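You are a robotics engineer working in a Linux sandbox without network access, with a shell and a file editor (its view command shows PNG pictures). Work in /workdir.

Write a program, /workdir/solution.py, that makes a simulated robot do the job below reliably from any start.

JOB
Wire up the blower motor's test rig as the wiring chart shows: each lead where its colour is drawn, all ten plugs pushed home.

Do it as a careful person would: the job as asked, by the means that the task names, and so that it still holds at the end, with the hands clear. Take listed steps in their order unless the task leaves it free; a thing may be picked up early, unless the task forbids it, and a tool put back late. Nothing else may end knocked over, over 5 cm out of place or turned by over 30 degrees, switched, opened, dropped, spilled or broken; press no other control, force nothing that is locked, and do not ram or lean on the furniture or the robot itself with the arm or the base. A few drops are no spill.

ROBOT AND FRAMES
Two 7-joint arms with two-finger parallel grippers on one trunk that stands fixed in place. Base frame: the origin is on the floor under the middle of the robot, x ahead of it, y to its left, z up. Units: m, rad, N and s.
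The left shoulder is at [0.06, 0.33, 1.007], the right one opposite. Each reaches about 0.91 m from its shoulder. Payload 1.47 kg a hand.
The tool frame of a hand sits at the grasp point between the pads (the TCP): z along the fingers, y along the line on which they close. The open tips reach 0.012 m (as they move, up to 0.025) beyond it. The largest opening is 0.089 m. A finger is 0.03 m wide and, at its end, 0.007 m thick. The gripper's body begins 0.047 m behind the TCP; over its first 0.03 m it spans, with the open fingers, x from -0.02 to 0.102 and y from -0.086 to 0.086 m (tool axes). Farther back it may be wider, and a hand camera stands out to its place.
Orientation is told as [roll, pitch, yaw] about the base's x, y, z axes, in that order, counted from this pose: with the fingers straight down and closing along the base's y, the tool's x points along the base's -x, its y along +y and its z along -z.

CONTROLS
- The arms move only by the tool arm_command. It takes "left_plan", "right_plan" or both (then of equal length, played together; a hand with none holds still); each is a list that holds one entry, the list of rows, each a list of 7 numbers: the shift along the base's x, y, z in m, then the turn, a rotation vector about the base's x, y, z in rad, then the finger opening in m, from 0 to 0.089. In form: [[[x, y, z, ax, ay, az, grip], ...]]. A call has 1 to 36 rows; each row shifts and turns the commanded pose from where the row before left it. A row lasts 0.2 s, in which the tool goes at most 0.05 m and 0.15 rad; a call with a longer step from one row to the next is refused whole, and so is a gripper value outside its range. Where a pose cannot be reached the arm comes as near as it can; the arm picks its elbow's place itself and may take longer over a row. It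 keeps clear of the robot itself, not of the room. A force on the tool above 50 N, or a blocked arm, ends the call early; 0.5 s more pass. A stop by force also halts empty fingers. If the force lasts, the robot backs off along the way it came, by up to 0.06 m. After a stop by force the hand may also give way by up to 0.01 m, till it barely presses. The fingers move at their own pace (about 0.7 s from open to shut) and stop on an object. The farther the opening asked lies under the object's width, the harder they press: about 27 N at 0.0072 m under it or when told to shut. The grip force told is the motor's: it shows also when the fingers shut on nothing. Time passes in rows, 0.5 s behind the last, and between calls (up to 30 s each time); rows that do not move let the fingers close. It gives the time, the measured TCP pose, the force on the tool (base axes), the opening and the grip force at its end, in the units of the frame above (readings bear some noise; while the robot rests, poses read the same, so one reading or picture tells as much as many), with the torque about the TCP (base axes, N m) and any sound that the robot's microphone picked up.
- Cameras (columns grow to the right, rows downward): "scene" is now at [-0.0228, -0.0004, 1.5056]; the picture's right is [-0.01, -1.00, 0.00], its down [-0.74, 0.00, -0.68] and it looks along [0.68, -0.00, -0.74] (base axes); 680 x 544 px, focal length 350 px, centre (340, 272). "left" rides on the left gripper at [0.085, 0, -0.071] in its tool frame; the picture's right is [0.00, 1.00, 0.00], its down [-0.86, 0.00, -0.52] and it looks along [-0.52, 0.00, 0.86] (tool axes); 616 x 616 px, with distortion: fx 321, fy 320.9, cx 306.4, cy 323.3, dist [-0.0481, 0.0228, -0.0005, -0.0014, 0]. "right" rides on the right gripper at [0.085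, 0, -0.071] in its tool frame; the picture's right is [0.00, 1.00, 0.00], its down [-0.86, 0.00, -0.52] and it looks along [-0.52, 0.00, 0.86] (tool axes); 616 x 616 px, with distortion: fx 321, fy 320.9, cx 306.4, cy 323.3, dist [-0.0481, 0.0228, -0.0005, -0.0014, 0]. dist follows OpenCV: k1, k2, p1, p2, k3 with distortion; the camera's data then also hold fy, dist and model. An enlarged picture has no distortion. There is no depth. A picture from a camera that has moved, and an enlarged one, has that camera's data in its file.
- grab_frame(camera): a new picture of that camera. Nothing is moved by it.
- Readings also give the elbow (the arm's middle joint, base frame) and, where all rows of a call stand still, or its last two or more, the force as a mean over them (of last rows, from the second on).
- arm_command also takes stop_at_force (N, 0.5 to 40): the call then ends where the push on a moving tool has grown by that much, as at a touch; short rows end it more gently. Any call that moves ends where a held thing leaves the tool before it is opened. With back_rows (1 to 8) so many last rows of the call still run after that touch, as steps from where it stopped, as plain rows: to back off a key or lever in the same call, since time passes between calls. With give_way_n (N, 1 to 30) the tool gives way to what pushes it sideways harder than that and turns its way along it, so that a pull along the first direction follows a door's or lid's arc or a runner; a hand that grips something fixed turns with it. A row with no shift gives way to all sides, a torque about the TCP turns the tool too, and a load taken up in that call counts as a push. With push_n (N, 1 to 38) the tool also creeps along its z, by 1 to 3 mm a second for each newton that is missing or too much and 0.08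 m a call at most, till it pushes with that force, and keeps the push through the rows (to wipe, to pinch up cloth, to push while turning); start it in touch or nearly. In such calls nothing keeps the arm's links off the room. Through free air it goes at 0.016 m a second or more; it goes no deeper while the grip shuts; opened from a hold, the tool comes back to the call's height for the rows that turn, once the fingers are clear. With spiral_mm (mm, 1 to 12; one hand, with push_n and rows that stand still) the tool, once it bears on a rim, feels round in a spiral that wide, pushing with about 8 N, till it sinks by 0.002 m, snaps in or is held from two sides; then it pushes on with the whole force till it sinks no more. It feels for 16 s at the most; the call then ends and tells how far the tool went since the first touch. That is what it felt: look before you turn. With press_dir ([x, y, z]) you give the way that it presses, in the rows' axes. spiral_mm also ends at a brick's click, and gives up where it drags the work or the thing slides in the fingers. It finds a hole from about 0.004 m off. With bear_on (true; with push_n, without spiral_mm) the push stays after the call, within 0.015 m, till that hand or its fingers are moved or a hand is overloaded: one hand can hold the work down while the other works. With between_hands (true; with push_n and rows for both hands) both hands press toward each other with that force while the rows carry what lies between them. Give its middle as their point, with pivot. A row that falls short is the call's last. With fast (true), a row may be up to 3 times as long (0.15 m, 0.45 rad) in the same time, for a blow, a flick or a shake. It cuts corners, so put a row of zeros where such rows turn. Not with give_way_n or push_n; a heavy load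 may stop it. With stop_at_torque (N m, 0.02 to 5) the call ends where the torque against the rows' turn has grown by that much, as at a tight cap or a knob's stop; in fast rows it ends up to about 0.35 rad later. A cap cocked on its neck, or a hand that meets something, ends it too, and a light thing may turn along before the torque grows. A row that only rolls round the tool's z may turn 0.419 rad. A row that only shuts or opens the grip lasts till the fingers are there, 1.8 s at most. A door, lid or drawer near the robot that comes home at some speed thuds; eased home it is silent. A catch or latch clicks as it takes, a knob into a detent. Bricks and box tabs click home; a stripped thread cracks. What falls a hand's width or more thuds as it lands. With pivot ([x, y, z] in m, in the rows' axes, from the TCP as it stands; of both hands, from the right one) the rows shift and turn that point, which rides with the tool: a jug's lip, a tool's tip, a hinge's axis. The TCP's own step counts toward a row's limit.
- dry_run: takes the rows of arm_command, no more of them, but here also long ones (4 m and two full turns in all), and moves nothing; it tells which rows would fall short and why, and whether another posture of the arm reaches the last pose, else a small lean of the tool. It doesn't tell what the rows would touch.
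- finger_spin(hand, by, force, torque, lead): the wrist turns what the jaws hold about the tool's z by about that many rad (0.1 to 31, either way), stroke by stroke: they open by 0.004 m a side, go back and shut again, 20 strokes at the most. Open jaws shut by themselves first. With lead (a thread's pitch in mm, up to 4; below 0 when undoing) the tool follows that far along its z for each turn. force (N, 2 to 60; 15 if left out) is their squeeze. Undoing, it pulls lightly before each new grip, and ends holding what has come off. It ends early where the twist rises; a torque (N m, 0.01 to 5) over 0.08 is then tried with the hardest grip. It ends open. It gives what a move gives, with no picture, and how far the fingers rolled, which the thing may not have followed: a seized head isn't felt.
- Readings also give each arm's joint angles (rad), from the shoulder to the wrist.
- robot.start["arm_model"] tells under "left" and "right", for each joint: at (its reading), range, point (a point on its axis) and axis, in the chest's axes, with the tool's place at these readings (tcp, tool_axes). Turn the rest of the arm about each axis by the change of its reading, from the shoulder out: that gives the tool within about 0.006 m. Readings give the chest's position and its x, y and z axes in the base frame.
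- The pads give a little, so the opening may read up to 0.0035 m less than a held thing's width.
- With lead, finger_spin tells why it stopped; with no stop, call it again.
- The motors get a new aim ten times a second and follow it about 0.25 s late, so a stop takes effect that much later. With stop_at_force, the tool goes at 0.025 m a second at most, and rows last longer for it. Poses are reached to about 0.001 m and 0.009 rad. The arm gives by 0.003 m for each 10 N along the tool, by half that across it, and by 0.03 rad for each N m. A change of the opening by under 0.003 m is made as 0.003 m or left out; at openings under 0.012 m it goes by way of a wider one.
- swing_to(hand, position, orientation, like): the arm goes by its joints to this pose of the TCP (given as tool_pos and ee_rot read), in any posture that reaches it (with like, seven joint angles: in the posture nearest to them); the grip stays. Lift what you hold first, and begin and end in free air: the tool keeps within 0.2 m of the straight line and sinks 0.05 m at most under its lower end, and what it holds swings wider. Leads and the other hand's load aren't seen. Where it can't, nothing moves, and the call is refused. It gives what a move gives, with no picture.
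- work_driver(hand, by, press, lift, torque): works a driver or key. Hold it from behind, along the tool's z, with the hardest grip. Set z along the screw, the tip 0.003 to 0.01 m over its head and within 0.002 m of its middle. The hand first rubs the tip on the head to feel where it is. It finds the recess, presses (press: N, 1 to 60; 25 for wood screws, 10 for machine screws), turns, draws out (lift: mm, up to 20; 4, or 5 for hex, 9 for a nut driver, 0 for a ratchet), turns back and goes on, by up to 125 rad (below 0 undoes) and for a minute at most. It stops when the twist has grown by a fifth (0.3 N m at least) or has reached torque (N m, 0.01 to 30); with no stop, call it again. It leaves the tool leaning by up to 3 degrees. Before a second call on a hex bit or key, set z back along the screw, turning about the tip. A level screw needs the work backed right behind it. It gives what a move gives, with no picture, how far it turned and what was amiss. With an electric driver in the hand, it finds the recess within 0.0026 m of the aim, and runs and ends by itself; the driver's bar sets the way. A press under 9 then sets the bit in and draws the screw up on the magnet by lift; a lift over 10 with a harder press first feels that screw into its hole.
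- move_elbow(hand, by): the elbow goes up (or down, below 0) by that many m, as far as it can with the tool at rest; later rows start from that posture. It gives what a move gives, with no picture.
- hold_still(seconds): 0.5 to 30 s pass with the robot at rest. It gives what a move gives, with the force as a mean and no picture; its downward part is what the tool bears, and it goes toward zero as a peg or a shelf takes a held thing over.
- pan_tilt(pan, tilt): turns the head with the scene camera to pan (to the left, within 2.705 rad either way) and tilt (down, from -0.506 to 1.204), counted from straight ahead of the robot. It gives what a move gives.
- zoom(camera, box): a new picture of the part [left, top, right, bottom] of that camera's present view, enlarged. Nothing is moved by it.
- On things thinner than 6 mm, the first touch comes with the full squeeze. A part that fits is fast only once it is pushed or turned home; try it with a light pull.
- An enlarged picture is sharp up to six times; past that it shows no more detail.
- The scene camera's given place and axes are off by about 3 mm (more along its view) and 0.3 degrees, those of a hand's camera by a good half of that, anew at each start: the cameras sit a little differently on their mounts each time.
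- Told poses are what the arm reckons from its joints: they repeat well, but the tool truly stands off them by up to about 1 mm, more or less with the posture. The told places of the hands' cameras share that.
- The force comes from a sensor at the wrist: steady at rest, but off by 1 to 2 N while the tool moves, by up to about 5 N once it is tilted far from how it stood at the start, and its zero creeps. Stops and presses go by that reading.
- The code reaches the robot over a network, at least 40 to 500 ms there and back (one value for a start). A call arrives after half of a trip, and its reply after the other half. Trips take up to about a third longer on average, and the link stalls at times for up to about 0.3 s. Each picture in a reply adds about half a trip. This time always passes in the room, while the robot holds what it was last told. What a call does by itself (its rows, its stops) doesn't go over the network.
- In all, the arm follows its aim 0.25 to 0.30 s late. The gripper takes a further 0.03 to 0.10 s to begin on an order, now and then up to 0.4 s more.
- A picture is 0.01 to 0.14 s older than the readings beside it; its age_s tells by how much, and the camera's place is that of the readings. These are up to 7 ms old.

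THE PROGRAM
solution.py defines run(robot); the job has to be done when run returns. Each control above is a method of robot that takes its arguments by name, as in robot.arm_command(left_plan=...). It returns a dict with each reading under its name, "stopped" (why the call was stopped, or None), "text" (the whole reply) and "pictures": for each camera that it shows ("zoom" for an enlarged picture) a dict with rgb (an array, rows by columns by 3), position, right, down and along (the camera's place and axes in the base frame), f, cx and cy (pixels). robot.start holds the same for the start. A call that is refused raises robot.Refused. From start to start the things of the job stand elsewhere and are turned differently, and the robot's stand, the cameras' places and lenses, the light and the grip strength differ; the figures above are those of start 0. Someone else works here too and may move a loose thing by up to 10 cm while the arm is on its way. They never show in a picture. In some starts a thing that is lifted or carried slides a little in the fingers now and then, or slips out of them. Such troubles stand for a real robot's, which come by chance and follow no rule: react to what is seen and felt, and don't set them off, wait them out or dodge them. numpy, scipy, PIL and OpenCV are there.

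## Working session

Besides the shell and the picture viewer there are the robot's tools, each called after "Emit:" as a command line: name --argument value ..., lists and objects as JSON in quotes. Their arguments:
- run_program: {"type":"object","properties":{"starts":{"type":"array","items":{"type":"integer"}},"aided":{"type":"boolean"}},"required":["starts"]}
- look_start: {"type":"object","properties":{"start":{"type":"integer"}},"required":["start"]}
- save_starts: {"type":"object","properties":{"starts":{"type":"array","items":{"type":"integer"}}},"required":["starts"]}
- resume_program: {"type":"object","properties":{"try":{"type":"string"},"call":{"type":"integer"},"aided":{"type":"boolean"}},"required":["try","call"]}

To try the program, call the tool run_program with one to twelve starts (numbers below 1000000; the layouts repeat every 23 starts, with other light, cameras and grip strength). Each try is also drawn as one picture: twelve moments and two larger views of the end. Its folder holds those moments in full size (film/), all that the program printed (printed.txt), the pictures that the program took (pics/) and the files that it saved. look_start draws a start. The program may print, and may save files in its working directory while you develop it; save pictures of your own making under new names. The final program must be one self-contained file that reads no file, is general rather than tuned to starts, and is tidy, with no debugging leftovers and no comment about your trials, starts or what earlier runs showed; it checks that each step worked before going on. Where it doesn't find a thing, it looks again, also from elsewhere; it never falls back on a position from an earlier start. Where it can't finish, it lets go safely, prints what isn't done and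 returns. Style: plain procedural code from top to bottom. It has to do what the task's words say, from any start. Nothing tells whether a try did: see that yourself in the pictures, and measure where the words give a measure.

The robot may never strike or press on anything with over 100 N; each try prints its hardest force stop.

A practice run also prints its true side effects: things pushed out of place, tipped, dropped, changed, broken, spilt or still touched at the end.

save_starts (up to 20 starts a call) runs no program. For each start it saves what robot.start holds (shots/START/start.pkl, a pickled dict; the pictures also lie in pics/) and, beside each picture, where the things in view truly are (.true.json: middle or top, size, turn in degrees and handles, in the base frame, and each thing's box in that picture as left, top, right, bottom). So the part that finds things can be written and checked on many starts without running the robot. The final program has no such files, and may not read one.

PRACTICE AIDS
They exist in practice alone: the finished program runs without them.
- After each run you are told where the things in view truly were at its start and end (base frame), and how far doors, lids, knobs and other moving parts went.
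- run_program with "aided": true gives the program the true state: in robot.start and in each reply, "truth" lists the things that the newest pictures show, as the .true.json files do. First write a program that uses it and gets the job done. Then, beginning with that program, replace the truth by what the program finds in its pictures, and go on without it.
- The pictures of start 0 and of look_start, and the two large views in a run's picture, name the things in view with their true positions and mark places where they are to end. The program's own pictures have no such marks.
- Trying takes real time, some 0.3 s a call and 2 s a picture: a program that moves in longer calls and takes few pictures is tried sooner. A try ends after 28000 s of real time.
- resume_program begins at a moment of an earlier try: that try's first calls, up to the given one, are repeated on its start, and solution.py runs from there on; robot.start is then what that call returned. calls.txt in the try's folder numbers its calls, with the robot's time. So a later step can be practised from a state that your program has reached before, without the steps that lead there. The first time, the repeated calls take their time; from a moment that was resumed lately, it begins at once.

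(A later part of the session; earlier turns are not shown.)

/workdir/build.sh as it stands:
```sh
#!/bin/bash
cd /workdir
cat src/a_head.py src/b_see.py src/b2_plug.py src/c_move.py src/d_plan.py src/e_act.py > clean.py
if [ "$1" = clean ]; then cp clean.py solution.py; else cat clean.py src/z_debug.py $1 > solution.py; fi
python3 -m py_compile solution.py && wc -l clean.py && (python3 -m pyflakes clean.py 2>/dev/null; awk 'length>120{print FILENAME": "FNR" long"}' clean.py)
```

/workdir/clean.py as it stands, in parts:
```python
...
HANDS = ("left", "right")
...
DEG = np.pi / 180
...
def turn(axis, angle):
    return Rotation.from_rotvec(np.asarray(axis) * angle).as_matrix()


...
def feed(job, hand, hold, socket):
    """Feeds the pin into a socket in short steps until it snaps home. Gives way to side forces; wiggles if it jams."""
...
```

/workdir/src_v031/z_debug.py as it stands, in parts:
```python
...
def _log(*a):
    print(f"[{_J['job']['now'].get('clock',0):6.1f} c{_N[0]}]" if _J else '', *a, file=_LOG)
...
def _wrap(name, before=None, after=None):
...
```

View /workdir/v/a.png

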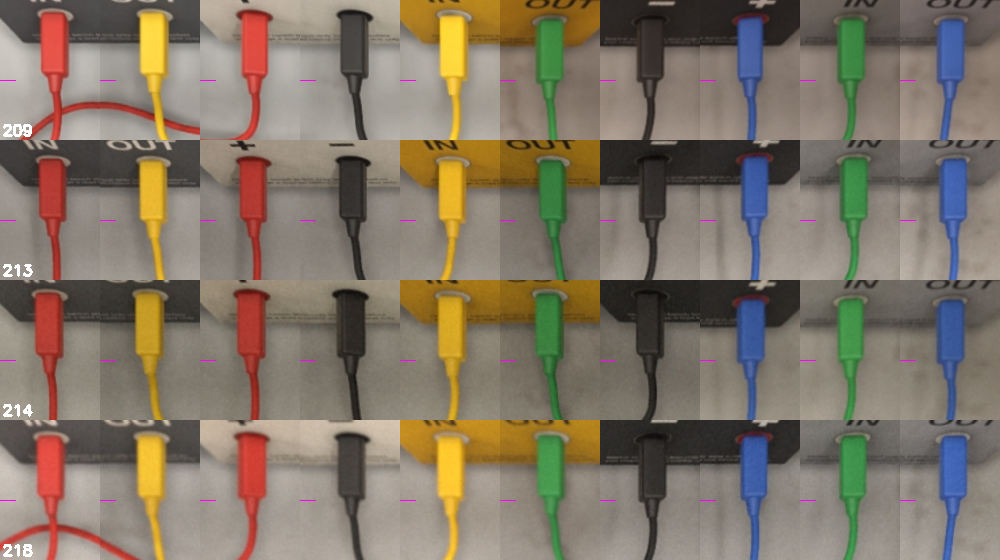

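```bash
cd /workdir && cp solution.py clean_v032.py && cp -r src src_v032 && cat src/z_debug.py && ./build.sh
```

```text
# ======== debugging wrapper (development only)
import pickle as _pk, functools as _ft, time as _time, traceback as _tb
np.set_printoptions(precision=1, suppress=True, linewidth=200)
_LOG = open('log.txt', 'w', buffering=1); _J = {}; _N = [0]; _EV = []
def _log(*a):
    print(f"[{_J['job']['now'].get('clock',0):6.1f} c{_N[0]}]" if _J else '', *a, file=_LOG)
def _true(colour, near):
    T = [t for t in (_J['job']['now'].get('truth') or []) if t['name'] == colour + ' plug']
    if not T: return None
    t = min(T, key=lambda t: np.linalg.norm(np.array(t['centre']) - near))
    if np.linalg.norm(np.array(t['centre']) - near) > 0.06: return None
    R = plug_axes((t['yaw'] + 90) * DEG, (t['tilt'] - 90) * DEG)
    return np.array(t['centre']) - R[:, 0] * 0.0085, wrap((t['yaw'] + 90) * DEG), (t['tilt'] - 90) * DEG
def _plug(p):
    if p is None: return 'None'
    s = f"{p['colour']} {p['place']*1e3} yaw {p['yaw']/DEG:.0f} pitch {p['pitch']/DEG:.0f}"
    if 'seen' in p: s += f" seen {p['seen']:.2f} bare {p['bare']:.2f}"
    t = _true(p['colour'], p['place'])
    if t and 'behind' not in p: s += f" ERR {(p['place']-t[0])*1e3} {wrap(p['yaw']-t[1])/DEG:.0f} {(p['pitch']-t[2])/DEG:.0f}"
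    return s
def _grip(g):
    if not g: return 'None'
    e = Rotation.from_matrix(g['pose'][1] @ np.diag([-1., 1, -1])).as_euler('xyz') / DEG
    return f"{g['hand']} {g['pose'][0]*1e3} rpy {e} op {g['opening']*1e3:.0f} fl {g['floor']*1e3:.0f} off {g['hold']['offset'][::2]*1e3} roll {g.get('roll',0)/DEG:.0f}"
def _wrap(name, before=None, after=None):
    f = globals()[name]
    @_ft.wraps(f)
    def g(*a, **k):
        if before: before(*a, **k)
        r = f(*a, **k)
        if after: after(r, *a, **k)
        return r
    globals()[name] = g
def _ev(s): _EV.append(s); _log('EVENT', s)
def _call(r, job, control, **k):
    _J['job'] = job
    h = 'left' if 'left_plan' in k else 'right' if 'right_plan' in k else k.get('hand')
    if r.get('stopped') or r.get('heard'):
        _log('   !', control, (r.get('stopped') or '').replace('stopped in ','')[:52], r.get('heard'), h and (np.array(r[h+'_tool_pos'])*1e3, r[h+'_contact_force'], r[h+'_finger_gap']))
    if _J.get('feed') and h:
        hold, socket, colour = _J['feed']; p, R = pose_of(job, h)
        tip = p + R @ (hold['offset'] + hold['turn'][0] * 0.032) - socket_place(job['rig'][h], socket)
        t = _true(colour, p)
        _log('      f', tip*1e3, 'F', np.array(r[h+'_contact_force']), 'T', r[h+'_ft_torque'], t and f"true d{t[0][0]*1e3+32-690:.1f} p{t[2]/DEG:.0f} y{t[1]/DEG:.0f} off{R.T@(t[0]-p)*1e3}")
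_wrap('call', after=_call)
class _Robot:
    def __init__(s, r): s.r = r; s.start = r.start; s.Refused = r.Refused
    def __getattr__(s, n):
        def f(**k):
            _N[0] += 1
            return getattr(s.r, n)(**k)
        return f
def _cal(r, job):
    for c in ('left', 'right', 'scene')[:3*r]: _log('rig', c, job['rig'][c]['origin']*1e3, f"yaw {job['rig'][c]['yaw']/DEG:.2f}", 'bias', job['bias'][c]*1e3)
_wrap('calibrate', after=_cal)
_wrap('feel_bench', after=lambda r, job, hand, view, e: _log('felt', hand, f'{r[0]*1e3:.1f} expected {e*1e3:.1f}'))
def _save(name, obj):
    _pk.dump(obj, open(f'{name}_{_N[0]:04d}.pkl', 'wb'))
def _state(job): return {k: v for k, v in job.items() if k not in ('robot', 'now', 'scene')} | {'now': {k: v for k, v in job['now'].items() if k != 'pictures'}}
def _app(job, view, clutter, colours, failed):
    _save('job', _state(job) | {'view': {k: v for k, v in view.items() if k != 'tint'}})
    _J['c0'] = _N[0]; _log('== find', *[c[:3] + '<' + o[:3] for c in colours for o in colours if o != c and crossings(view, o, c)], 'x')
def _app2(r, *a):
    if not r: return _ev('NOWAY')
    g = r['goal']; rig = _J['job']['rig']['scene']
    _log('approach', r['hand'], _plug(r['plug']), '' if 'area' in r['plug'] else 'GUESS', 'behind', round(r['thing'].get('behind', 0)*1e3), 'rank', r['rank'][:2], f"{r['rank'][2]*1e3:.0f}", g and (g['socket'], g['landing'] is not None and from_rig(rig, [*g['landing'], 0])[:2]*1e3, round(g['cost']*1e3)))
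_wrap('approach', before=_app, after=_app2)
_wrap('standing_out', after=lambda r, view, rig, socket, colour: (_log('socket', socket, colour, r and round(r*1e3)), _save('sock', {'view': {k: v for k, v in view.items() if k != 'tint'}, 'rig': rig, 'socket': socket, 'colour': colour})))
_wrap('check_sockets', after=lambda r, job: _ev(f"check{len(job['seated'])}"))
_wrap('push_home', after=lambda r, job, hand, socket, gap: _ev(f'push{socket}'))
_wrap('work_on', before=lambda *a: _J.update(n=len(_EV)), after=lambda r, *a: len(_EV) > _J['n'] or _ev('look'))
def _views(r, job, grip, middle):
    _save('views', {'views': [{k: v for k, v in w.items() if k not in ('tint', 'leads', 'plugs')} for w in r], 'grip': grip, 'middle': middle, 'job': _state(job)})
_wrap('close_views', after=_views)
_wrap('refine_plug', after=lambda r, views, plug: (_log('refined', _plug(r)), r is None and _ev('lost')))
_wrap('seating_grip', after=lambda r, job, hand, plug, goal, views=(): _log('seating_grip', hand, plug['colour'], goal['socket'], _grip(r), 'dry', _J.pop('dry', 0)))
_wrap('shifting_grip', after=lambda r, job, hands, thing, views=(): _log('shifting_grip', round(thing.get('behind', 0)*1e3), _grip(r), 'dry', _J.pop('dry', 0)))
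_wrap('shift_poses', after=lambda r, *a: _log('shift to', r and r[-1][0]*1e3, 'dry', _J.pop('dry', 0)))
_wrap('set_grip', after=lambda r, job, hand, grip: grip or _J.update(gap=r))
_wrap('take', before=lambda *a: _J.update(gap=None), after=lambda r, job, grip, width: (_log('take', r, 'gap', _J['gap']), r or _ev('notake')))
_wrap('swing', before=lambda job, hand: np.abs(np.subtract(job['now'][hand+'_joint angles'], WAITING_JOINTS)).max() > 0.3 and _log('   swing', hand, job['now'][hand+'_joint angles']), after=lambda r, *a: r or _ev('REFUSED'))
_wrap('reachable', after=lambda r, job, hand, poses: r or _J.update(dry=_J.get('dry', 0) + 1))
_wrap('shift', after=lambda r, job, view, grip, thing, plug: _ev(('shift' if thing is plug else f"cable{thing['behind']*100:.0f}") + ('' if r else 'FAIL')))
_wrap('seat', after=lambda r, job, grip, plug, goal: _ev(f"{plug['colour'][:3]}{goal['socket']}{grip['hand'][0].upper()}" + ('' if r else 'FAIL')))
_wrap('move', after=lambda r, job, hand, poses, *a, **k: r or _log('   move short', hand, 'at', pose_of(job, hand)[0]*1e3, 'aim', poses[-1][0]*1e3, job['now'][hand+'_joint angles']))
def _hold(r, picture, colour, hold):
    p, R = picture['tool']; t = _true(colour, p); s = ''
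    if t: s = f" true off {R.T@(t[0]-p)*1e3} pitch {t[2]/DEG:.0f}"
    def d(h): return f"{h['offset']*1e3} pitch {np.arcsin((R@h['turn'].T)[2,0])/DEG:.1f}"
    _log('hold', d(hold), '->', r and d(r), s)
    _save('hold', {'picture': picture, 'colour': colour, 'hold': hold, 'true': t})
_wrap('measure_hold', after=_hold)
_wrap('feed', before=lambda job, hand, hold, socket: _J.update(feed=(hold, socket, job['chart'][socket])),
      after=lambda r, *a: (_J.update(feed=None), _log('feed', r), r == 'home' or _ev(r)))
_run = run
def run(robot):
    t0 = _time.time()
    try: _run(_Robot(robot))
    except Exception:
        _log(_tb.format_exc()); raise
    finally: print(' '.join(_EV), f'{_time.time()-t0:.0f}s')
1323 clean.py
```

View /workdir/runs/032_start213/film.png

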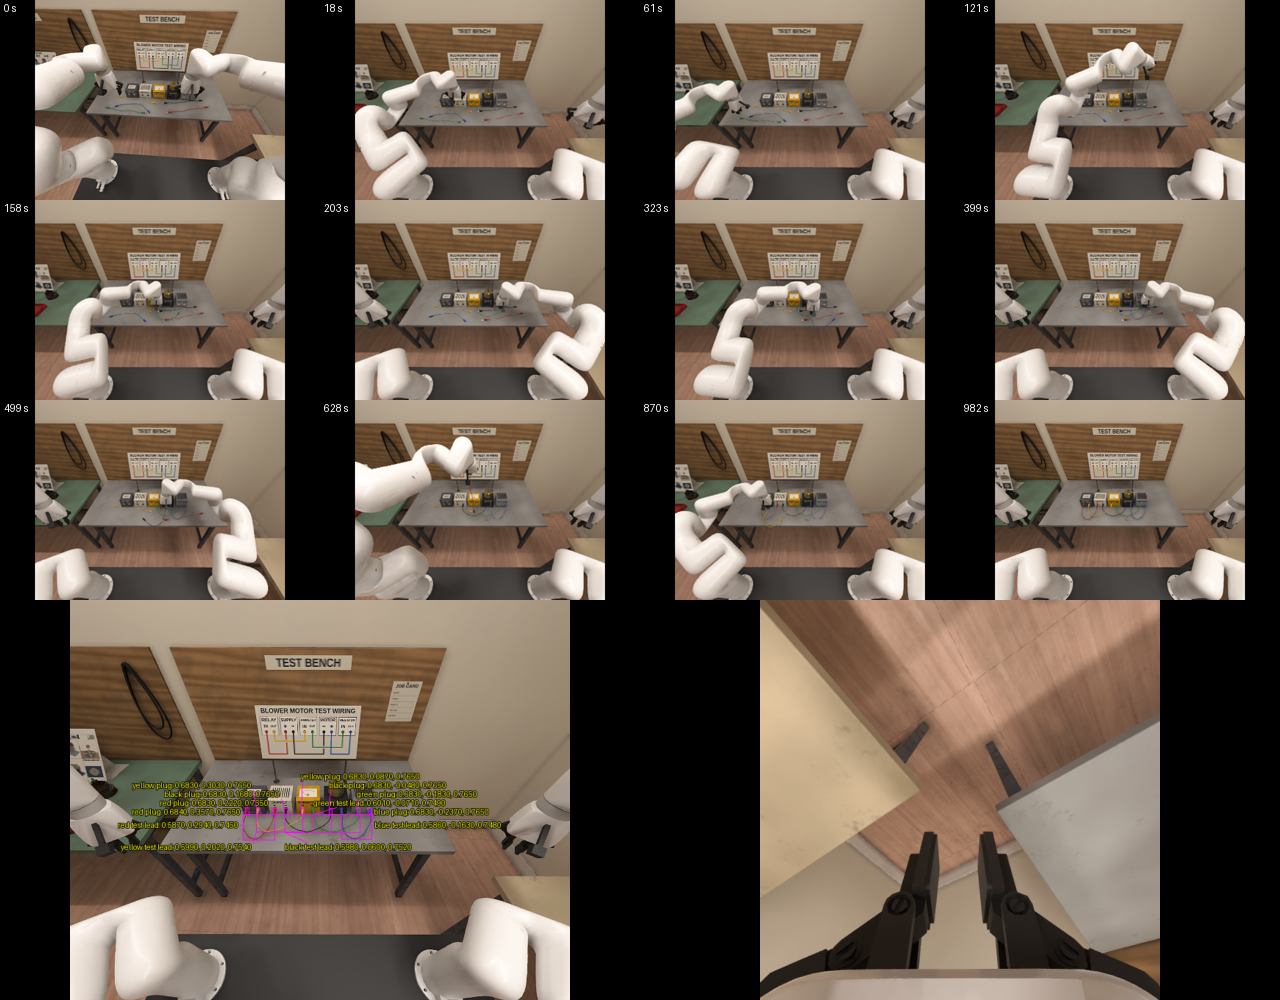

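Emit:
run_program --starts '[213]' --aided true

```text
start 213: the program ran to its end; ended at 973 s after 483 calls; force stops 0; side effects: none; picture: runs/033_start213/film.png
truly, at the start (base frame, m): green test lead middle [0.525, 0.359, 0.723]; green plug middle [0.549, 0.541, 0.726], turned -9.0 degrees; green plug middle [0.508, 0.177, 0.726], turned 176.0 degrees; red test lead middle [0.57, -0.219, 0.723]; red plug middle [0.53, -0.04, 0.726], turned 13.0 degrees; red plug middle [0.611, -0.398, 0.726], turned -167.0 degrees; blue test lead middle [0.592, 0.288, 0.723]; blue plug middle [0.567, 0.461, 0.726], turned 25.0 degrees; blue plug middle [0.519, 0.133, 0.726], turned 137.0 degrees; black test lead middle [0.664, -0.179, 0.723]; black plug middle [0.636, 0.003, 0.726], turned 9.0 degrees; black plug middle [0.692, -0.36, 0.726], turned -171.0 degrees; yellow test lead middle [0.665, 0.281, 0.723]; yellow plug middle [0.697, 0.462, 0.726], turned -10.0 degrees; yellow plug middle [0.632, 0.1, 0.726], turned 170.0 degrees
truly, at the end (base frame, m): green test lead middle [0.601, -0.071, 0.749]; green plug middle [0.683, 0.033, 0.765], turned -90.0 degrees; green plug middle [0.683, -0.183, 0.765], turned -90.0 degrees; red test lead middle [0.587, 0.294, 0.745]; red plug middle [0.683, 0.222, 0.765], turned -90.0 degrees; red plug middle [0.683, 0.357, 0.765], turned -90.0 degrees; blue test lead middle [0.586, -0.163, 0.748]; blue plug middle [0.683, -0.237, 0.765], turned -90.0 degrees; black test lead middle [0.599, 0.06, 0.751]; black plug middle [0.683, 0.168, 0.765], turned -90.0 degrees; black plug middle [0.683, -0.048, 0.765], turned -90.0 degrees; yellow test lead middle [0.599, 0.202, 0.755]; yellow plug middle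 [0.683, 0.303, 0.765], turned -90.0 degrees; yellow plug middle [0.682, 0.087, 0.765], turned 13.0 degrees
All ten plugs are home.
gre5L gre8R blu7L blu9R bla6R bla3L red2L red0L shift yel1L yel4L check10 1657s
```

```bash
cd /workdir && python3 - <<'E'
import difflib
def rd(r):
    L=[l.split() for l in open(f'runs/{r}/calls.txt')]
    t=[float(l[1]) for l in L]
    return [(int(l[0]),l[3],round(b-a,1),b) for l,a,b in zip(L,[0]+t,t)]
A,B=rd('032_start213'),rd('033_start213')
sm=difflib.SequenceMatcher(None,[a[1] for a in A],[b[1] for b in B],autojunk=False)
for op,i1,i2,j1,j2 in sm.get_opcodes():
    if op!='equal': print(op,A[i1:i2],B[j1:j2], 'at',A[i1-1],B[j1-1])
    else:
        for a,b in zip(A[i1:i2],B[j1:j2]):
            if abs(a[2]-b[2])>1.0: print('   dur',a,b)
E
grep -n "EVENT" runs/033_start213/log.txt
```

```text
insert [] [(63, 'arm_command', 1.1, 149.3)] at (62, 'hold_still', 1.1, 148.4) (62, 'hold_still', 1.2, 148.2)
   dur (237, 'arm_command', 1.0, 517.7) (238, 'arm_command', 8.3, 527.5)
   dur (238, 'arm_command', 1.1, 518.8) (239, 'arm_command', 4.1, 531.6)
delete [(239, 'arm_command', 1.2, 520.0), (240, 'arm_command', 1.2, 521.2), (241, 'arm_command', 1.2, 522.4), (242, 'arm_command', 1.2, 523.6), (243, 'arm_command', 0.8, 524.4), (244, 'arm_command', 1.4, 525.8), (245, 'arm_command', 8.2, 534.0), (246, 'arm_command', 4.2, 538.2)] [] at (238, 'arm_command', 1.1, 518.8) (239, 'arm_command', 4.1, 531.6)
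delete [(281, 'arm_command', 0.7, 579.4), (282, 'arm_command', 1.5, 580.9), (283, 'arm_command', 8.3, 589.2), (284, 'arm_command', 3.0, 592.2), (285, 'zoom', 0.1, 592.3), (286, 'zoom', 0.2, 592.5), (287, 'dry_run', 0.9, 593.4), (288, 'arm_command', 3.6, 597.0), (289, 'grab_frame', 0.0, 597.0), (290, 'arm_command', 1.2, 598.2), (291, 'grab_frame', 0.1, 598.3), (292, 'arm_command', 1.6, 599.9), (293, 'grab_frame', 0.1, 600.0), (294, 'dry_run', 0.5, 600.5), (295, 'arm_command', 1.6, 602.1), (296, 'arm_command', 2.7, 604.8), (297, 'arm_command', 1.8, 606.6), (298, 'arm_command', 1.2, 607.8), (299, 'arm_command', 1.3, 609.1), (300, 'zoom', 0.1, 609.2), (301, 'arm_command', 2.2, 611.4), (302, 'arm_command', 16.4, 627.8), (303, 'arm_command', 15.8, 643.6), (304, 'arm_command', 3.8, 647.4), (305, 'arm_command', 5.6, 653.0), (306, 'arm_command', 5.6, 658.6), (307, 'arm_command', 5.7, 664.3), (308, 'zoom', 0.0, 664.3), (309, 'arm_command', 3.5, 667.8), (310, 'arm_command', 1.9, 669.7), (311, 'hold_still', 1.1, 670.8), (312, 'arm_command', 1.2, 672.0), (313, 'arm_command', 1.2, 673.2), (314, 'arm_command', 1.2, 674.4), (315, 'arm_command', 1.1, 675.5), (316, 'arm_command', 1.2, 676.7), (317, 'arm_command', 1.2, 677.9), (318, 'arm_command', 1.2, 679.1), (319, 'arm_command', 1.2, 680.3), (320, 'arm_command', 1.2, 681.5), (321, 'arm_command', 1.1, 682.6), (322, 'arm_command', 1.2, 683.8), (323, 'arm_command', 1.2, 685.0), (324, 'arm_command', 1.2, 686.2), (325, 'arm_command', 1.2, 687.4), (326, 'arm_command', 0.7, 688.1), (327, 'arm_command', 1.4, 689.5), (328, 'arm_command', 8.4, 697.9), (329, 'arm_command', 3.6, 701.5), (330, 'swing_to', 4.4, 705.9), (331, 'zoom', 0.0, 705.9), (332, 'zoom', 0.3, 706.2), (333, 'dry_run', 0.6, 706.8), (334, 'arm_command', 2.7, 709.5), (335, 'grab_frame',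 0.0, 709.5), (336, 'arm_command', 1.2, 710.7), (337, 'grab_frame', 0.1, 710.8), (338, 'arm_command', 0.9, 711.7), (339, 'grab_frame', 0.0, 711.7), (340, 'dry_run', 0.6, 712.3), (341, 'arm_command', 0.8, 713.1), (342, 'arm_command', 2.7, 715.8), (343, 'arm_command', 2.0, 717.8), (344, 'arm_command', 1.0, 718.8), (345, 'arm_command', 1.3, 720.1), (346, 'zoom', 0.1, 720.2), (347, 'arm_command', 2.4, 722.6), (348, 'arm_command', 1.0, 723.6), (349, 'arm_command', 2.6, 726.2), (350, 'zoom', 0.1, 726.3), (351, 'arm_command', 3.5, 729.8), (352, 'arm_command', 1.9, 731.7), (353, 'hold_still', 1.1, 732.8), (354, 'arm_command', 1.2, 734.0), (355, 'arm_command', 1.2, 735.2), (356, 'arm_command', 1.2, 736.4), (357, 'arm_command', 1.1, 737.5), (358, 'arm_command', 1.2, 738.7), (359, 'arm_command', 1.2, 739.9), (360, 'arm_command', 1.2, 741.1), (361, 'arm_command', 1.2, 742.3), (362, 'arm_command', 1.2, 743.5), (363, 'arm_command', 1.1, 744.6), (364, 'arm_command', 1.2, 745.8), (365, 'arm_command', 0.8, 746.6), (366, 'arm_command', 1.4, 748.0), (367, 'arm_command', 8.4, 756.4), (368, 'arm_command', 2.4, 758.8), (369, 'zoom', 0.0, 758.8), (370, 'zoom', 0.2, 759.0), (371, 'dry_run', 0.9, 759.9), (372, 'arm_command', 3.1, 763.0), (373, 'grab_frame', 0.1, 763.1), (374, 'arm_command', 2.1, 765.2), (375, 'grab_frame', 0.0, 765.2), (376, 'arm_command', 0.9, 766.1), (377, 'grab_frame', 0.0, 766.1), (378, 'dry_run', 0.6, 766.7), (379, 'dry_run', 0.0, 766.7)] [] at (280, 'arm_command', 1.2, 578.7) (273, 'arm_command', 1.2, 573.0)
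   dur (381, 'arm_command', 2.7, 770.2) (275, 'arm_command', 1.2, 575.3)
   dur (384, 'arm_command', 5.9, 779.3) (278, 'arm_command', 1.2, 578.9)
   dur (385, 'arm_command', 2.7, 782.0) (279, 'arm_command', 0.7, 579.6)
   dur (387, 'arm_command', 9.9, 792.9) (281, 'arm_command', 8.5, 589.5)
   dur (388, 'arm_command', 2.2, 795.1) (282, 'arm_command', 3.7, 593.2)
   dur (392, 'arm_command', 2.1, 798.0) (286, 'arm_command', 3.6, 598.0)
   dur (407, 'arm_command', 18.3, 845.1) (301, 'arm_command', 16.0, 645.3)
   dur (433, 'arm_command', 3.6, 900.5) (327, 'arm_command', 2.5, 702.0)
   dur (448, 'arm_command', 4.2, 920.0) (342, 'arm_command', 2.7, 718.8)
   dur (465, 'arm_command', 1.4, 941.8) (359, 'arm_command', 8.4, 747.7)
   dur (466, 'arm_command', 8.4, 950.2) (360, 'arm_command', 3.2, 750.9)
insert [] [(361, 'zoom', 0.0, 750.9), (362, 'zoom', 0.2, 751.1), (363, 'dry_run', 0.7, 751.8), (364, 'arm_command', 2.2, 754.0), (365, 'grab_frame', 0.0, 754.0), (366, 'arm_command', 1.9, 755.9), (367, 'grab_frame', 0.0, 755.9), (368, 'arm_command', 1.7, 757.6), (369, 'grab_frame', 0.0, 757.6), (370, 'dry_run', 0.6, 758.2), (371, 'dry_run', 0.0, 758.2), (372, 'arm_command', 1.0, 759.2), (373, 'arm_command', 2.7, 761.9), (374, 'arm_command', 1.7, 763.6), (375, 'arm_command', 1.0, 764.6), (376, 'arm_command', 6.0, 770.6), (377, 'arm_command', 2.8, 773.4), (378, 'arm_command', 1.0, 774.4), (379, 'arm_command', 9.8, 784.2), (380, 'arm_command', 2.0, 786.2), (381, 'zoom', 0.0, 786.2), (382, 'zoom', 0.2, 786.4), (383, 'dry_run', 0.5, 786.9), (384, 'arm_command', 2.0, 788.9), (385, 'grab_frame', 0.0, 788.9), (386, 'arm_command', 1.9, 790.8), (387, 'grab_frame', 0.0, 790.8), (388, 'arm_command', 0.9, 791.7), (389, 'grab_frame', 0.0, 791.7), (390, 'dry_run', 0.6, 792.3), (391, 'arm_command',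 1.6, 793.9), (392, 'arm_command', 2.7, 796.6), (393, 'arm_command', 1.8, 798.4), (394, 'arm_command', 0.9, 799.3), (395, 'arm_command', 1.4, 800.7), (396, 'zoom', 0.1, 800.8), (397, 'arm_command', 2.2, 803.0), (398, 'arm_command', 16.0, 819.0), (399, 'arm_command', 18.3, 837.3), (400, 'arm_command', 3.8, 841.1), (401, 'arm_command', 4.5, 845.6), (402, 'arm_command', 5.2, 850.8), (403, 'arm_command', 5.4, 856.2), (404, 'zoom', 0.1, 856.3), (405, 'arm_command', 3.3, 859.6), (406, 'arm_command', 2.0, 861.6), (407, 'hold_still', 1.1, 862.7), (408, 'arm_command', 1.2, 863.9), (409, 'arm_command', 1.2, 865.1), (410, 'arm_command', 1.2, 866.3), (411, 'arm_command', 1.2, 867.5), (412, 'arm_command', 1.1, 868.6), (413, 'arm_command', 1.2, 869.8), (414, 'arm_command', 1.2, 871.0), (415, 'arm_command', 1.2, 872.2), (416, 'arm_command', 1.2, 873.4), (417, 'arm_command', 1.1, 874.5), (418, 'arm_command', 0.8, 875.3), (419, 'arm_command', 1.4, 876.7), (420, 'arm_command', 8.4, 885.1), (421, 'arm_command', 3.3, 888.4), (422, 'swing_to', 1.9, 890.3), (423, 'zoom', 0.1, 890.4), (424, 'zoom', 0.2, 890.6), (425, 'dry_run', 0.3, 890.9), (426, 'arm_command', 3.6, 894.5), (427, 'grab_frame', 0.0, 894.5), (428, 'arm_command', 1.9, 896.4), (429, 'grab_frame', 0.0, 896.4), (430, 'arm_command', 0.9, 897.3), (431, 'grab_frame', 0.1, 897.4), (432, 'dry_run', 0.5, 897.9), (433, 'arm_command', 0.8, 898.7), (434, 'arm_command', 2.7, 901.4), (435, 'arm_command', 1.8, 903.2), (436, 'arm_command', 1.0, 904.2), (437, 'arm_command', 1.3, 905.5), (438, 'zoom', 0.1, 905.6), (439, 'arm_command', 2.3, 907.9), (440, 'arm_command', 1.7, 909.6), (441, 'arm_command', 4.2, 913.8), (442, 'zoom', 0.1, 913.9), (443, 'arm_command', 3.4, 917.3), (444, 'arm_command', 1.9, 919.2), (445, 'hold_still', 1.2, 920.4), (446, 'arm_command',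 1.2, 921.6), (447, 'arm_command', 1.1, 922.7), (448, 'arm_command', 1.2, 923.9), (449, 'arm_command', 1.2, 925.1), (450, 'arm_command', 1.2, 926.3), (451, 'arm_command', 1.2, 927.5), (452, 'arm_command', 1.1, 928.6), (453, 'arm_command', 1.2, 929.8), (454, 'arm_command', 1.2, 931.0), (455, 'arm_command', 1.2, 932.2), (456, 'arm_command', 1.2, 933.4), (457, 'arm_command', 0.8, 934.2), (458, 'arm_command', 1.4, 935.6), (459, 'arm_command', 8.4, 944.0)] at (466, 'arm_command', 8.4, 950.2) (360, 'arm_command', 3.2, 750.9)
34:[ 172.9 c77] EVENT gre5L
56:[ 229.6 c114] EVENT gre8R
82:[ 356.6 c158] EVENT blu7L
104:[ 410.8 c195] EVENT blu9R
130:[ 527.5 c238] EVENT bla6R
158:[ 589.5 c281] EVENT bla3L
181:[ 695.0 c322] EVENT red2L
203:[ 747.7 c359] EVENT red0L
215:[ 784.2 c379] EVENT shift
237:[ 885.1 c420] EVENT yel1L
261:[ 944.0 c459] EVENT yel4L
273:[ 973.3 c483] EVENT check10
```

```bash
cd /workdir && sed -n 218,246p runs/032_start213/calls.txt | awk '{printf "%s %.1f %s; ", $1, $2-p, $4; p=$2}'; echo; sed -n 105,130p runs/033_start213/log.txt | cut -c1-230; cat > solution.py <<'E'
def run(robot):
    print(robot.start["text"][:1200])
E
```

```text
218 493.6 arm_command; 219 0.1 zoom; 220 3.4 arm_command; 221 1.9 arm_command; 222 1.2 hold_still; 223 1.2 arm_command; 224 1.1 arm_command; 225 1.2 arm_command; 226 1.2 arm_command; 227 1.2 arm_command; 228 1.2 arm_command; 229 1.1 arm_command; 230 1.2 arm_command; 231 1.2 arm_command; 232 1.2 arm_command; 233 1.2 arm_command; 234 1.2 arm_command; 235 1.1 arm_command; 236 1.2 arm_command; 237 1.0 arm_command; 238 1.1 arm_command; 239 1.2 arm_command; 240 1.2 arm_command; 241 1.2 arm_command; 242 1.2 arm_command; 243 0.8 arm_command; 244 1.4 arm_command; 245 8.2 arm_command; 246 4.2 arm_command; 
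[ 414.4 c198] == find x
[ 414.4 c198] seating_grip left red 2 None dry 0
[ 414.4 c198] seating_grip left black 6 None dry 0
[ 414.4 c199] seating_grip right black 6 right [ 682.3 -347.7  750. ] rpy [  8.1  -9.9 -78.7] op 20 fl 1 off [-6.9 26.1] roll 0 dry 0
[ 414.4 c199] approach right black [ 688.1 -358.   725.8] yaw -77 pitch 0 ERR [-2.6 -6.4 -0.2] 4 0  behind 0 rank (2, 0) 411 (6, array([605. , 180.9]), 0)
[ 421.9 c205] refined black [ 691.2 -352.6  725.7] yaw -81 pitch 0 seen 1.00 bare 0.00 ERR [ 0.6 -1.  -0.3] 0 0
[ 421.9 c206] seating_grip right black 6 right [ 689.  -343.7  751.4] rpy [  0.   -5.  -60.9] op 30 fl 6 off [-6.6 26.4] roll 0 dry 0
[ 429.4 c210] take True gap 0.012
[ 430.7 c212] hold [-5.7 -0.  27.2] pitch -0.2 -> [-7.8  0.2 28.1] pitch -0.0  true off [-5.4  0.7 26. ] pitch 0
[ 496.3 c220] hold [-5.7 -0.  27.2] pitch -10.3 -> [-7.4 -0.2 27.5] pitch -10.3  true off [-4.6  1.  26.8] pitch -10
[ 504.0 c224]       f [-1.7 -0.1 -0.7] F [-0.1 -0.5  0.4] T [0.09, -0.01, 0.01] true d-2.5 p0 y0 off[-5.4  0.7 26.5]
[ 505.1 c225]       f [ 0.8 -0.2 -0.4] F [ 0.  -0.4  0.3] T [0.07, 0.01, 0.02] true d-0.5 p0 y0 off[-4.9  0.8 26.8]
[ 506.3 c226]       f [ 2.8  0.  -0.2] F [-0.9  0.1 -0.1] T [0.14, 0.03, 0.05] true d1.5 p0 y0 off[-4.8  0.6 27.1]
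[ 507.5 c227]       f [ 5.2  0.1 -0.4] F [-2.1 -0.2  0.3] T [0.12, 0.07, 0.04] true d4.5 p-1 y0 off[-5.5  0.5 26.8]
[ 508.7 c228]       f [ 6.7  0.3 -0.4] F [-5.1 -1.3  1.5] T [0.05, 0.07, -0.02] true d5.5 p-1 y0 off[-5.   0.3 26.7]
[ 509.9 c229]       f [ 9.8  0.6 -0.4] F [-2.5  0.4  0.2] T [0.13, 0.08, 0.04] true d8.5 p-1 y0 off[-4.9  0.1 26.7]
[ 511.1 c230]       f [11.6  0.4 -0.4] F [-4.8 -1.4  1.5] T [0.07, 0.12, -0.02] true d10.5 p-1 y0 off[-5.1  0.2 26.7]
[ 512.3 c231]       f [12.6  0.3 -0.4] F [-8.7 -2.6  2.7] T [0.07, 0.15, -0.04] true d11.5 p-1 y0 off[-5.1  0.3 26.9]
[ 513.4 c232]       f [13.5  0.3 -0.6] F [-10.6  -0.6   0.5] T [0.08, 0.25, 0.02] true d12.5 p-1 y0 off[-5.2  0.3 26.7]
[ 514.6 c233]       f [15.1  0.3 -0.7] F [-15.7  -3.4   1.6] T [0.01, -0.4, -0.2] true d14.5 p0 y0 off[-5.6  0.3 26.4]
[ 515.8 c234]       f [16.5  0.4 -0.2] F [-18.5  -4.8   3.2] T [-0.11, -0.28, -0.11] true d15.5 p0 y-1 off[-5.2  0.  26.4]
[ 517.0 c235]    ! arm_command  snap (array([666.7, -48.2, 790.2]), [-19.3, -6.3, 2.8], 0.012)
[ 517.0 c235]       f [17.9  0.3 -0.2] F [-19.3  -6.3   2.8] T [0.11, -0.22, -0.27] true d16.5 p1 y0 off[-4.9  0.2 26.1]
[ 517.8 c236]       f [17.9  0.3 -0.1] F [-5.6  1.7 -2.9] T [0.23, 0.32, 0.15] true d16.5 p1 y0 off[-4.9  0.3 26. ]
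[ 517.8 c236] feed home
[ 527.5 c238] EVENT bla6R
```

Emit:
resume_program --try "032_start213" --call 237

```text
start 213: the program ran to its end; ended at 518 s after 0 calls; force stops 1, the hardest at 56 N; side effects: rig black lead b is still touched; picture: runs/034_start213/film.png
truly, at the start (base frame, m): green test lead middle [0.525, 0.359, 0.723]; green plug middle [0.549, 0.541, 0.726], turned -9.0 degrees; green plug middle [0.508, 0.177, 0.726], turned 176.0 degrees; red test lead middle [0.57, -0.219, 0.723]; red plug middle [0.53, -0.04, 0.726], turned 13.0 degrees; red plug middle [0.611, -0.398, 0.726], turned -167.0 degrees; blue test lead middle [0.592, 0.288, 0.723]; blue plug middle [0.567, 0.461, 0.726], turned 25.0 degrees; blue plug middle [0.519, 0.133, 0.726], turned 137.0 degrees; black test lead middle [0.664, -0.179, 0.723]; black plug middle [0.636, 0.003, 0.726], turned 9.0 degrees; black plug middle [0.692, -0.36, 0.726], turned -171.0 degrees; yellow test lead middle [0.665, 0.281, 0.723]; yellow plug middle [0.697, 0.462, 0.726], turned -10.0 degrees; yellow plug middle [0.632, 0.1, 0.726], turned 170.0 degrees
truly, at the end (base frame, m): green test lead middle [0.6, -0.071, 0.75]; green plug middle [0.683, 0.033, 0.765], turned -90.0 degrees; green plug middle [0.683, -0.183, 0.765], turned -90.0 degrees; red test lead middle [0.57, -0.219, 0.723]; red plug middle [0.533, -0.039, 0.726], turned 9.0 degrees; red plug middle [0.611, -0.398, 0.726], turned -167.0 degrees; blue test lead middle [0.586, -0.163, 0.748]; blue plug middle [0.683, -0.102, 0.765], turned -90.0 degrees; blue plug middle [0.683, -0.237, 0.765], turned -90.0 degrees; black test lead middle [0.538, 0.016, 0.736]; black plug middle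 [0.543, 0.154, 0.726], turned -41.0 degrees; black plug middle [0.68, -0.048, 0.765], turned -91.0 degrees; yellow test lead middle [0.665, 0.281, 0.723]; yellow plug middle [0.697, 0.462, 0.726], turned -10.0 degrees; yellow plug middle [0.632, 0.1, 0.726], turned 170.0 degrees
clock: 517.7
left_tool_pos: [0.3398, 0.5793, 0.98]
left_ee_rot: [-0.004, -0.004, 0.602]
left_contact_force: [-0.1, 0.1, 0.3]
left_ft_torque: [-0.03, -0.02, 0.0]
left_finger_gap: 0.0241
left_finger_force: 0.0
left_joint angles: [-2.222, 1.281, 2.098, 2.234, -1.009, 1.772, -2.389]
left_elbow: [-0.0691, 0.575, 1.1161]
right_tool_pos: [0.6635, -0.0478, 0.7909]
right_ee_rot: [-0.007, -0.073, -0.014]
right_contact_force: [-7.1, -4.1, 1.2]
right_ft_torque: [0.5, -1.33, -0.28]
right_finger_gap: 0.012
right_finger_force: 27.5
right_joint angles: [-0.215, 1.23, 1.187, 1.285, -1.19, 1.288, -2.164]
right_elbow: [0.347, -0.3429, 1.086]
right joints allow a turn about the tool's z of: [6.109, -0.873]
chest position: [-0.0001, -0.0003, 1.007]
chest axes: [[1.0, 0.0, 0.0002], [0.0, 1.0, 0.0001], [-0.0002, -0.0001, 1.0]]
head pan, tilt: [0.0, 0.761]
stops so far: 1, the hardest at 56 N
stopped in row 2 (right hand): the force on the tool passed its limit at 56 N (the readings are from after the stop); the commanded pose is now the measured one
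```

```bash
cd /workdir && head -8 runs/033_start213/log.txt | cut -c1-200; cat > src/x_feed.py <<'E'

def _run(robot):
    job = {"robot": robot, "now": dict(robot.start), "sounds": "", "rig": {}, "chart": ["red","yellow","red","black","yellow","green","black","blue","green","blue"], "seated": set(),
           "in doubt": False, "aims": {hand: [np.zeros(2)] for hand in HANDS},
           "bias": {camera: np.zeros(3) for camera in ("scene", *HANDS)}}
    _J['job'] = job
    job['rig']['right'] = {'origin': np.array(ORIGIN), 'yaw': 0.0, 'bench': ORIGIN[2]}
    hold = {'offset': np.array([-0.0074, -0.0002, 0.0275]), 'turn': turn(Y, np.pi - 5 * DEG)}
    _wrap('call', after=lambda r, job, control, **k: _log('         ', np.round(np.array(k.get('right_plan', [[[0]]])[0][0]) * 1e3, 1), r['right_joint angles'], r['right_ee_rot']))
    print(feed(job, 'right', hold, 6))
E
grep "rig right" runs/033_start213/log.txt
```

```text
    swing left [-0.607, -0.365, 0.494, 2.164, 0.176, 1.304, 2.953]
[   6.7 c1]    swing right [0.953, -0.183, -0.443, 2.04, -0.082, 1.269, -2.601]
[  28.6 c20]    ! arm_command row 11 (left hand): the force on the tool changed by None (array([614.7, 522.7, 744.9]), [-0.1, 0.1, 0.5], 0.0123)
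[  29.8 c21] felt left 719.9 expected 716.4
[  49.7 c33]    ! arm_command row 15 (right hand): the force on the tool changed b None (array([ 513.8, -416.9,  744.7]), [0.1, -0.2, 0.7], 0.0115)
[  50.9 c34] felt right 719.7 expected 720.3
[  53.2 c35] rig left [688.9  58.8 719.9] yaw 0.06 bias [ 1.   0.  -3.8]
[  53.2 c35] rig right [691.2  59.  719.7] yaw 0.00 bias [-0.2  0.1  0.6]
[  53.2 c35] rig right [691.2  59.  719.7] yaw 0.00 bias [-0.2  0.1  0.6]
```

```bash
cd /workdir && sed -i '1i ORIGIN = [0.6912, 0.059, 0.7197]' src/x_feed.py && sed -i "s/_log('         ', np.round/_log('         ', str(np.round/; s/\* 1e3, 1), r\['right_joint/* 1e3, 1)), r['right_joint/" src/x_feed.py && ./build.sh src/x_feed.py && tail -5 solution.py
```

```text
1323 clean.py
    _J['job'] = job
    job['rig']['right'] = {'origin': np.array(ORIGIN), 'yaw': 0.0, 'bench': ORIGIN[2]}
    hold = {'offset': np.array([-0.0074, -0.0002, 0.0275]), 'turn': turn(Y, np.pi - 5 * DEG)}
    _wrap('call', after=lambda r, job, control, **k: _log('         ', str(np.round(np.array(k.get('right_plan', [[[0]]])[0][0]) * 1e3, 1)), r['right_joint angles'], r['right_ee_rot']))
    print(feed(job, 'right', hold, 6))
```

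Emit:
resume_program --try "032_start213" --call 221 --aided true

```text
start 213: the program ran to its end; ended at 521 s after 19 calls; force stops 0; side effects: rig black lead b is still touched; picture: runs/035_start213/film.png
truly, at the start (base frame, m): green test lead middle [0.525, 0.359, 0.723]; green plug middle [0.549, 0.541, 0.726], turned -9.0 degrees; green plug middle [0.508, 0.177, 0.726], turned 176.0 degrees; red test lead middle [0.57, -0.219, 0.723]; red plug middle [0.53, -0.04, 0.726], turned 13.0 degrees; red plug middle [0.611, -0.398, 0.726], turned -167.0 degrees; blue test lead middle [0.592, 0.288, 0.723]; blue plug middle [0.567, 0.461, 0.726], turned 25.0 degrees; blue plug middle [0.519, 0.133, 0.726], turned 137.0 degrees; black test lead middle [0.664, -0.179, 0.723]; black plug middle [0.636, 0.003, 0.726], turned 9.0 degrees; black plug middle [0.692, -0.36, 0.726], turned -171.0 degrees; yellow test lead middle [0.665, 0.281, 0.723]; yellow plug middle [0.697, 0.462, 0.726], turned -10.0 degrees; yellow plug middle [0.632, 0.1, 0.726], turned 170.0 degrees
truly, at the end (base frame, m): green test lead middle [0.6, -0.071, 0.749]; green plug middle [0.683, 0.033, 0.765], turned -90.0 degrees; green plug middle [0.683, -0.183, 0.765], turned -90.0 degrees; red test lead middle [0.57, -0.219, 0.723]; red plug middle [0.533, -0.039, 0.726], turned 9.0 degrees; red plug middle [0.611, -0.398, 0.726], turned -167.0 degrees; blue test lead middle [0.586, -0.163, 0.748]; blue plug middle [0.683, -0.102, 0.765], turned -90.0 degrees; blue plug middle [0.683, -0.237, 0.765], turned -90.0 degrees; black test lead middle [0.54, 0.016, 0.735]; black plug middle [0.543, 0.155, 0.726], turned -40.0 degrees; black plug middle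 [0.683, -0.048, 0.764], turned -90.0 degrees; yellow test lead middle [0.665, 0.281, 0.723]; yellow plug middle [0.697, 0.462, 0.726], turned -10.0 degrees; yellow plug middle [0.632, 0.1, 0.726], turned 170.0 degrees
home
 42s
```

```bash
cd /workdir && cut -c1-200 runs/035_start213/log.txt
```

```text
[ 500.2 c1]           [0.] [-0.26, 1.229, 1.223, 1.353, -1.187, 1.306, -2.159] [0.0, -0.042, 0.005]
[ 501.4 c2]       f [-2.1  0.8 -1.6] F [-0.1 -0.3  0.8] T [0.05, -0.01, 0.0] true d-1.5 p1 y0 off[-6.8  0.2 26.2]
[ 501.4 c2]           [2.5 0.  0.  0.  0.  0.  0. ] [-0.251, 1.234, 1.222, 1.335, -1.185, 1.309, -2.166] [0.0, -0.042, 0.005]
[ 502.5 c3]       f [-0.4  0.7 -1.5] F [ 0.  -0.7  0.5] T [0.11, 0.01, 0.01] true d0.5 p1 y0 off[-7.1  0.3 27.3]
[ 502.5 c3]           [ 2.5  0.   0.1  0.   0.  -0.   0. ] [-0.246, 1.236, 1.22, 1.325, -1.183, 1.311, -2.171] [0.0, -0.042, 0.005]
[ 503.7 c4]       f [ 2.5  0.3 -2.3] F [-1.  -1.2 -0.4] T [0.04, 0.05, -0.02] true d3.5 p1 y0 off[-7.2  0.6 26.6]
[ 503.7 c4]           [ 2.5 -0.   0.   0.   0.   0.   0. ] [-0.237, 1.241, 1.216, 1.306, -1.182, 1.316, -2.18] [-0.002, -0.038, 0.005]
[ 504.9 c5]       f [ 3.7  0.5 -2.3] F [-3.2 -1.7  0.3] T [0.06, 0.12, -0.03] true d4.5 p0 y0 off[-7.   0.4 26.5]
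[ 504.9 c5]           [ 2.5 -0.1 -0.2  0.   0.   0.   0. ] [-0.232, 1.243, 1.215, 1.295, -1.18, 1.318, -2.185] [-0.002, -0.037, 0.005]
[ 506.1 c6]       f [ 4.9  0.4 -2.3] F [-5.4 -2.3  0.2] T [0.01, 0.16, -0.06] true d5.5 p0 y0 off[-6.8  0.6 26.6]
[ 506.1 c6]           [ 2.5 -0.2  0.1  0.   1.8  0.   0. ] [-0.223, 1.244, 1.213, 1.281, -1.176, 1.325, -2.192] [-0.004, -0.033, 0.005]
[ 507.3 c7]       f [ 8.8  0.4 -2.4] F [-3.4 -1.9  0.7] T [0.04, 0.04, -0.05] true d10.5 p0 y0 off[-7.9  0.5 26.4]
[ 507.3 c7]           [ 2.5 -0.3 -0.   0.   0.   0.   0. ] [-0.216, 1.25, 1.21, 1.264, -1.176, 1.323, -2.199] [-0.002, -0.038, 0.004]
[ 508.4 c8]       f [10.   0.6 -2.4] F [-4.  -1.9 -1.5] T [0.09, 0.13, -0.05] true d11.5 p1 y0 off[-7.7  0.3 26.4]
[ 508.4 c8]           [ 2.5 -0.2  0.1  0.  -0.  -0.   0. ] [-0.216, 1.248, 1.206, 1.267, -1.182, 1.318, -2.194] [-0.001, -0.043, 0.002]
[ 509.6 c9]       f [10.4  0.5 -2.3] F [-13.8  -4.3   1.7] T [0.03, -0.38, -0.24] true d11.5 p1 y0 off[-7.3  0.4 26.4]
[ 509.6 c9]           [ 2.5 -0.2 -0.4  0.  -0.  -0.   0. ] [-0.215, 1.248, 1.204, 1.265, -1.182, 1.316, -2.194] [-0.003, -0.046, 0.002]
[ 510.8 c10]       f [10.9  0.3 -2.2] F [-11.8  -4.2   3.2] T [0.0, 0.26, -0.09] true d11.5 p1 y0 off[-6.8  0.4 26.3]
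[ 510.8 c10]           [  0.3  -0.3  -0.4   0.  -20.   -8.7   0. ] [-0.215, 1.246, 1.203, 1.269, -1.183, 1.312, -2.187] [-0.003, -0.049, -0.003]
[ 512.0 c11]       f [11.3  0.2 -2.2] F [-14.   -5.5   3.5] T [-0.13, 0.43, -0.15] true d12.5 p1 y0 off[-7.5  0.4 26.2]
[ 512.0 c11]           [ 0.9 -0.6  0.8  0.   4.1  1.5  0. ] [-0.22, 1.244, 1.203, 1.276, -1.185, 1.304, -2.185] [0.0, -0.054, -0.004]
[ 513.2 c12]       f [11.2  0.2 -2.2] F [-15.1  -2.4  -1.4] T [0.12, -0.88, -0.25] true d12.5 p1 y0 off[-7.5  0.5 26.3]
[ 513.2 c12]           [ 1.3 -0.8  1.4  0.  19.2  0.   0. ] [-0.218, 1.244, 1.201, 1.272, -1.182, 1.307, -2.185] [-0.002, -0.052, -0.003]
[ 514.4 c13]       f [11.2  0.1 -2.2] F [-21.2  -5.4   2.4] T [0.08, -0.06, -0.18] true d12.5 p1 y-1 off[-7.5  0.2 26.4]
[ 514.4 c13]           [  2.    0.3  -1.1   0.  -20.  -18.1   0. ] [-0.211, 1.244, 1.197, 1.265, -1.18, 1.311, -2.173] [-0.004, -0.05, -0.019]
[ 515.5 c14]       f [11.4  0.2 -2.2] F [-18.5  -3.9   3.2] T [-0.05, 0.52, -0.06] true d12.5 p1 y-1 off[-7.3  0.3 26.3]
[ 515.5 c14]           [  0.3  -0.7  -0.2   0.  -20.    0.    0. ] [-0.209, 1.243, 1.196, 1.265, -1.182, 1.311, -2.178] [-0.007, -0.053, -0.012]
[ 516.7 c15]       f [11.6  0.2 -2.1] F [-21.7  -3.3   2.2] T [-0.18, -0.1, -0.11] true d12.5 p1 y-1 off[-7.2  0.5 26.3]
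[ 516.7 c15]           [ 1.2 -0.7  1.1  0.  14.5  5.2  0. ] [-0.211, 1.241, 1.194, 1.267, -1.182, 1.307, -2.182] [-0.005, -0.054, -0.009]
[ 517.9 c16]       f [11.7  0.3 -2.3] F [-24.5  -4.4   3.3] T [-0.15, 0.34, -0.1] true d12.5 p1 y-1 off[-7.1  0.4 26. ]
[ 517.9 c16]           [  2.   -0.4  -0.3   0.  -20.    0.    0. ] [-0.211, 1.241, 1.194, 1.269, -1.182, 1.306, -2.18] [-0.005, -0.056, -0.009]
[ 519.1 c17]       f [12.9  0.3 -1.4] F [-19.6  -2.1   1.8] T [0.09, 0.61, 0.02] true d12.5 p2 y0 off[-5.8  0.3 26.9]
[ 519.1 c17]           [ -0.9  -0.6  -0.6   0.  -34.9   0.    0. ] [-0.232, 1.227, 1.189, 1.316, -1.206, 1.269, -2.155] [-0.005, -0.089, -0.005]
[ 520.3 c18]    ! arm_command  snap (array([666.1, -48.3, 790.3]), [-20.4, -2.1, -0.4], 0.012)
[ 520.3 c18]       f [17.1  0.4 -0.5] F [-20.4  -2.1  -0.4] T [0.08, -0.49, -0.19] true d16.5 p2 y0 off[-5.6  0.4 27.3]
[ 520.3 c18]           [ 2.9 -0.5  1.   0.  17.7  6.9  0. ] [-0.232, 1.227, 1.185, 1.316, -1.216, 1.255, -2.159] [-0.003, -0.103, 0.0]
[ 521.0 c19]       f [17.1  0.4 -0.4] F [-13.4   0.8  -1.9] T [0.08, -0.4, -0.08] true d16.5 p2 y0 off[-5.6  0.5 27.3]
[ 521.0 c19]           [-3.1 -0.3 -0.2  0.   0.   0.   0. ] [-0.239, 1.241, 1.206, 1.316, -1.239, 1.269, -2.155] [-0.003, -0.105, 0.002]
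[ 521.0 c19] feed home
```

```bash
cd /workdir && cat > src/x_feed2.py <<'E'
ORIGIN = [0.6912, 0.059, 0.7197]
def _run(robot):
    job = {"robot": robot, "now": dict(robot.start), "sounds": "", "rig": {}, "chart": ["red","yellow","red","black","yellow","green","black","blue","green","blue"], "seated": set(),
           "in doubt": False, "aims": {hand: [np.zeros(2)] for hand in HANDS},
           "bias": {camera: np.zeros(3) for camera in ("scene", *HANDS)}}
    _J['job'] = job
    job['rig']['right'] = {'origin': np.array(ORIGIN), 'yaw': 0.0, 'bench': ORIGIN[2]}
    hold = {'offset': np.array([-0.0074, -0.0002, 0.0275]), 'turn': turn(Y, np.pi - 5 * DEG)}
    r = robot.start
    print(r['right_tool_pos'], r['right_ee_rot'], r['right_contact_force'], r['right_ft_torque'], r['right_joint angles'])
    _wrap('call', after=lambda r, job, control, **k: print(len(k['right_plan'][0]), str(np.round(np.array(k['right_plan'][0][0]) * 1e3, 1)), r['right_tool_pos'], r['right_ee_rot'], r['right_contact_force'], r['right_ft_torque'], r['stopped'], r.get('heard')))
    inner = globals()['call']
    def fake(job, control, **k):
        if control == 'hold_still': return {'right_contact_force': [0, -0.3, 0.6], 'right_ft_torque': [0.07, 0, 0]}
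        return inner(job, control, **k)
    globals()['call'] = fake
    print(feed(job, 'right', hold, 6))
E
./build.sh src/x_feed2.py
```

```text
1323 clean.py
```

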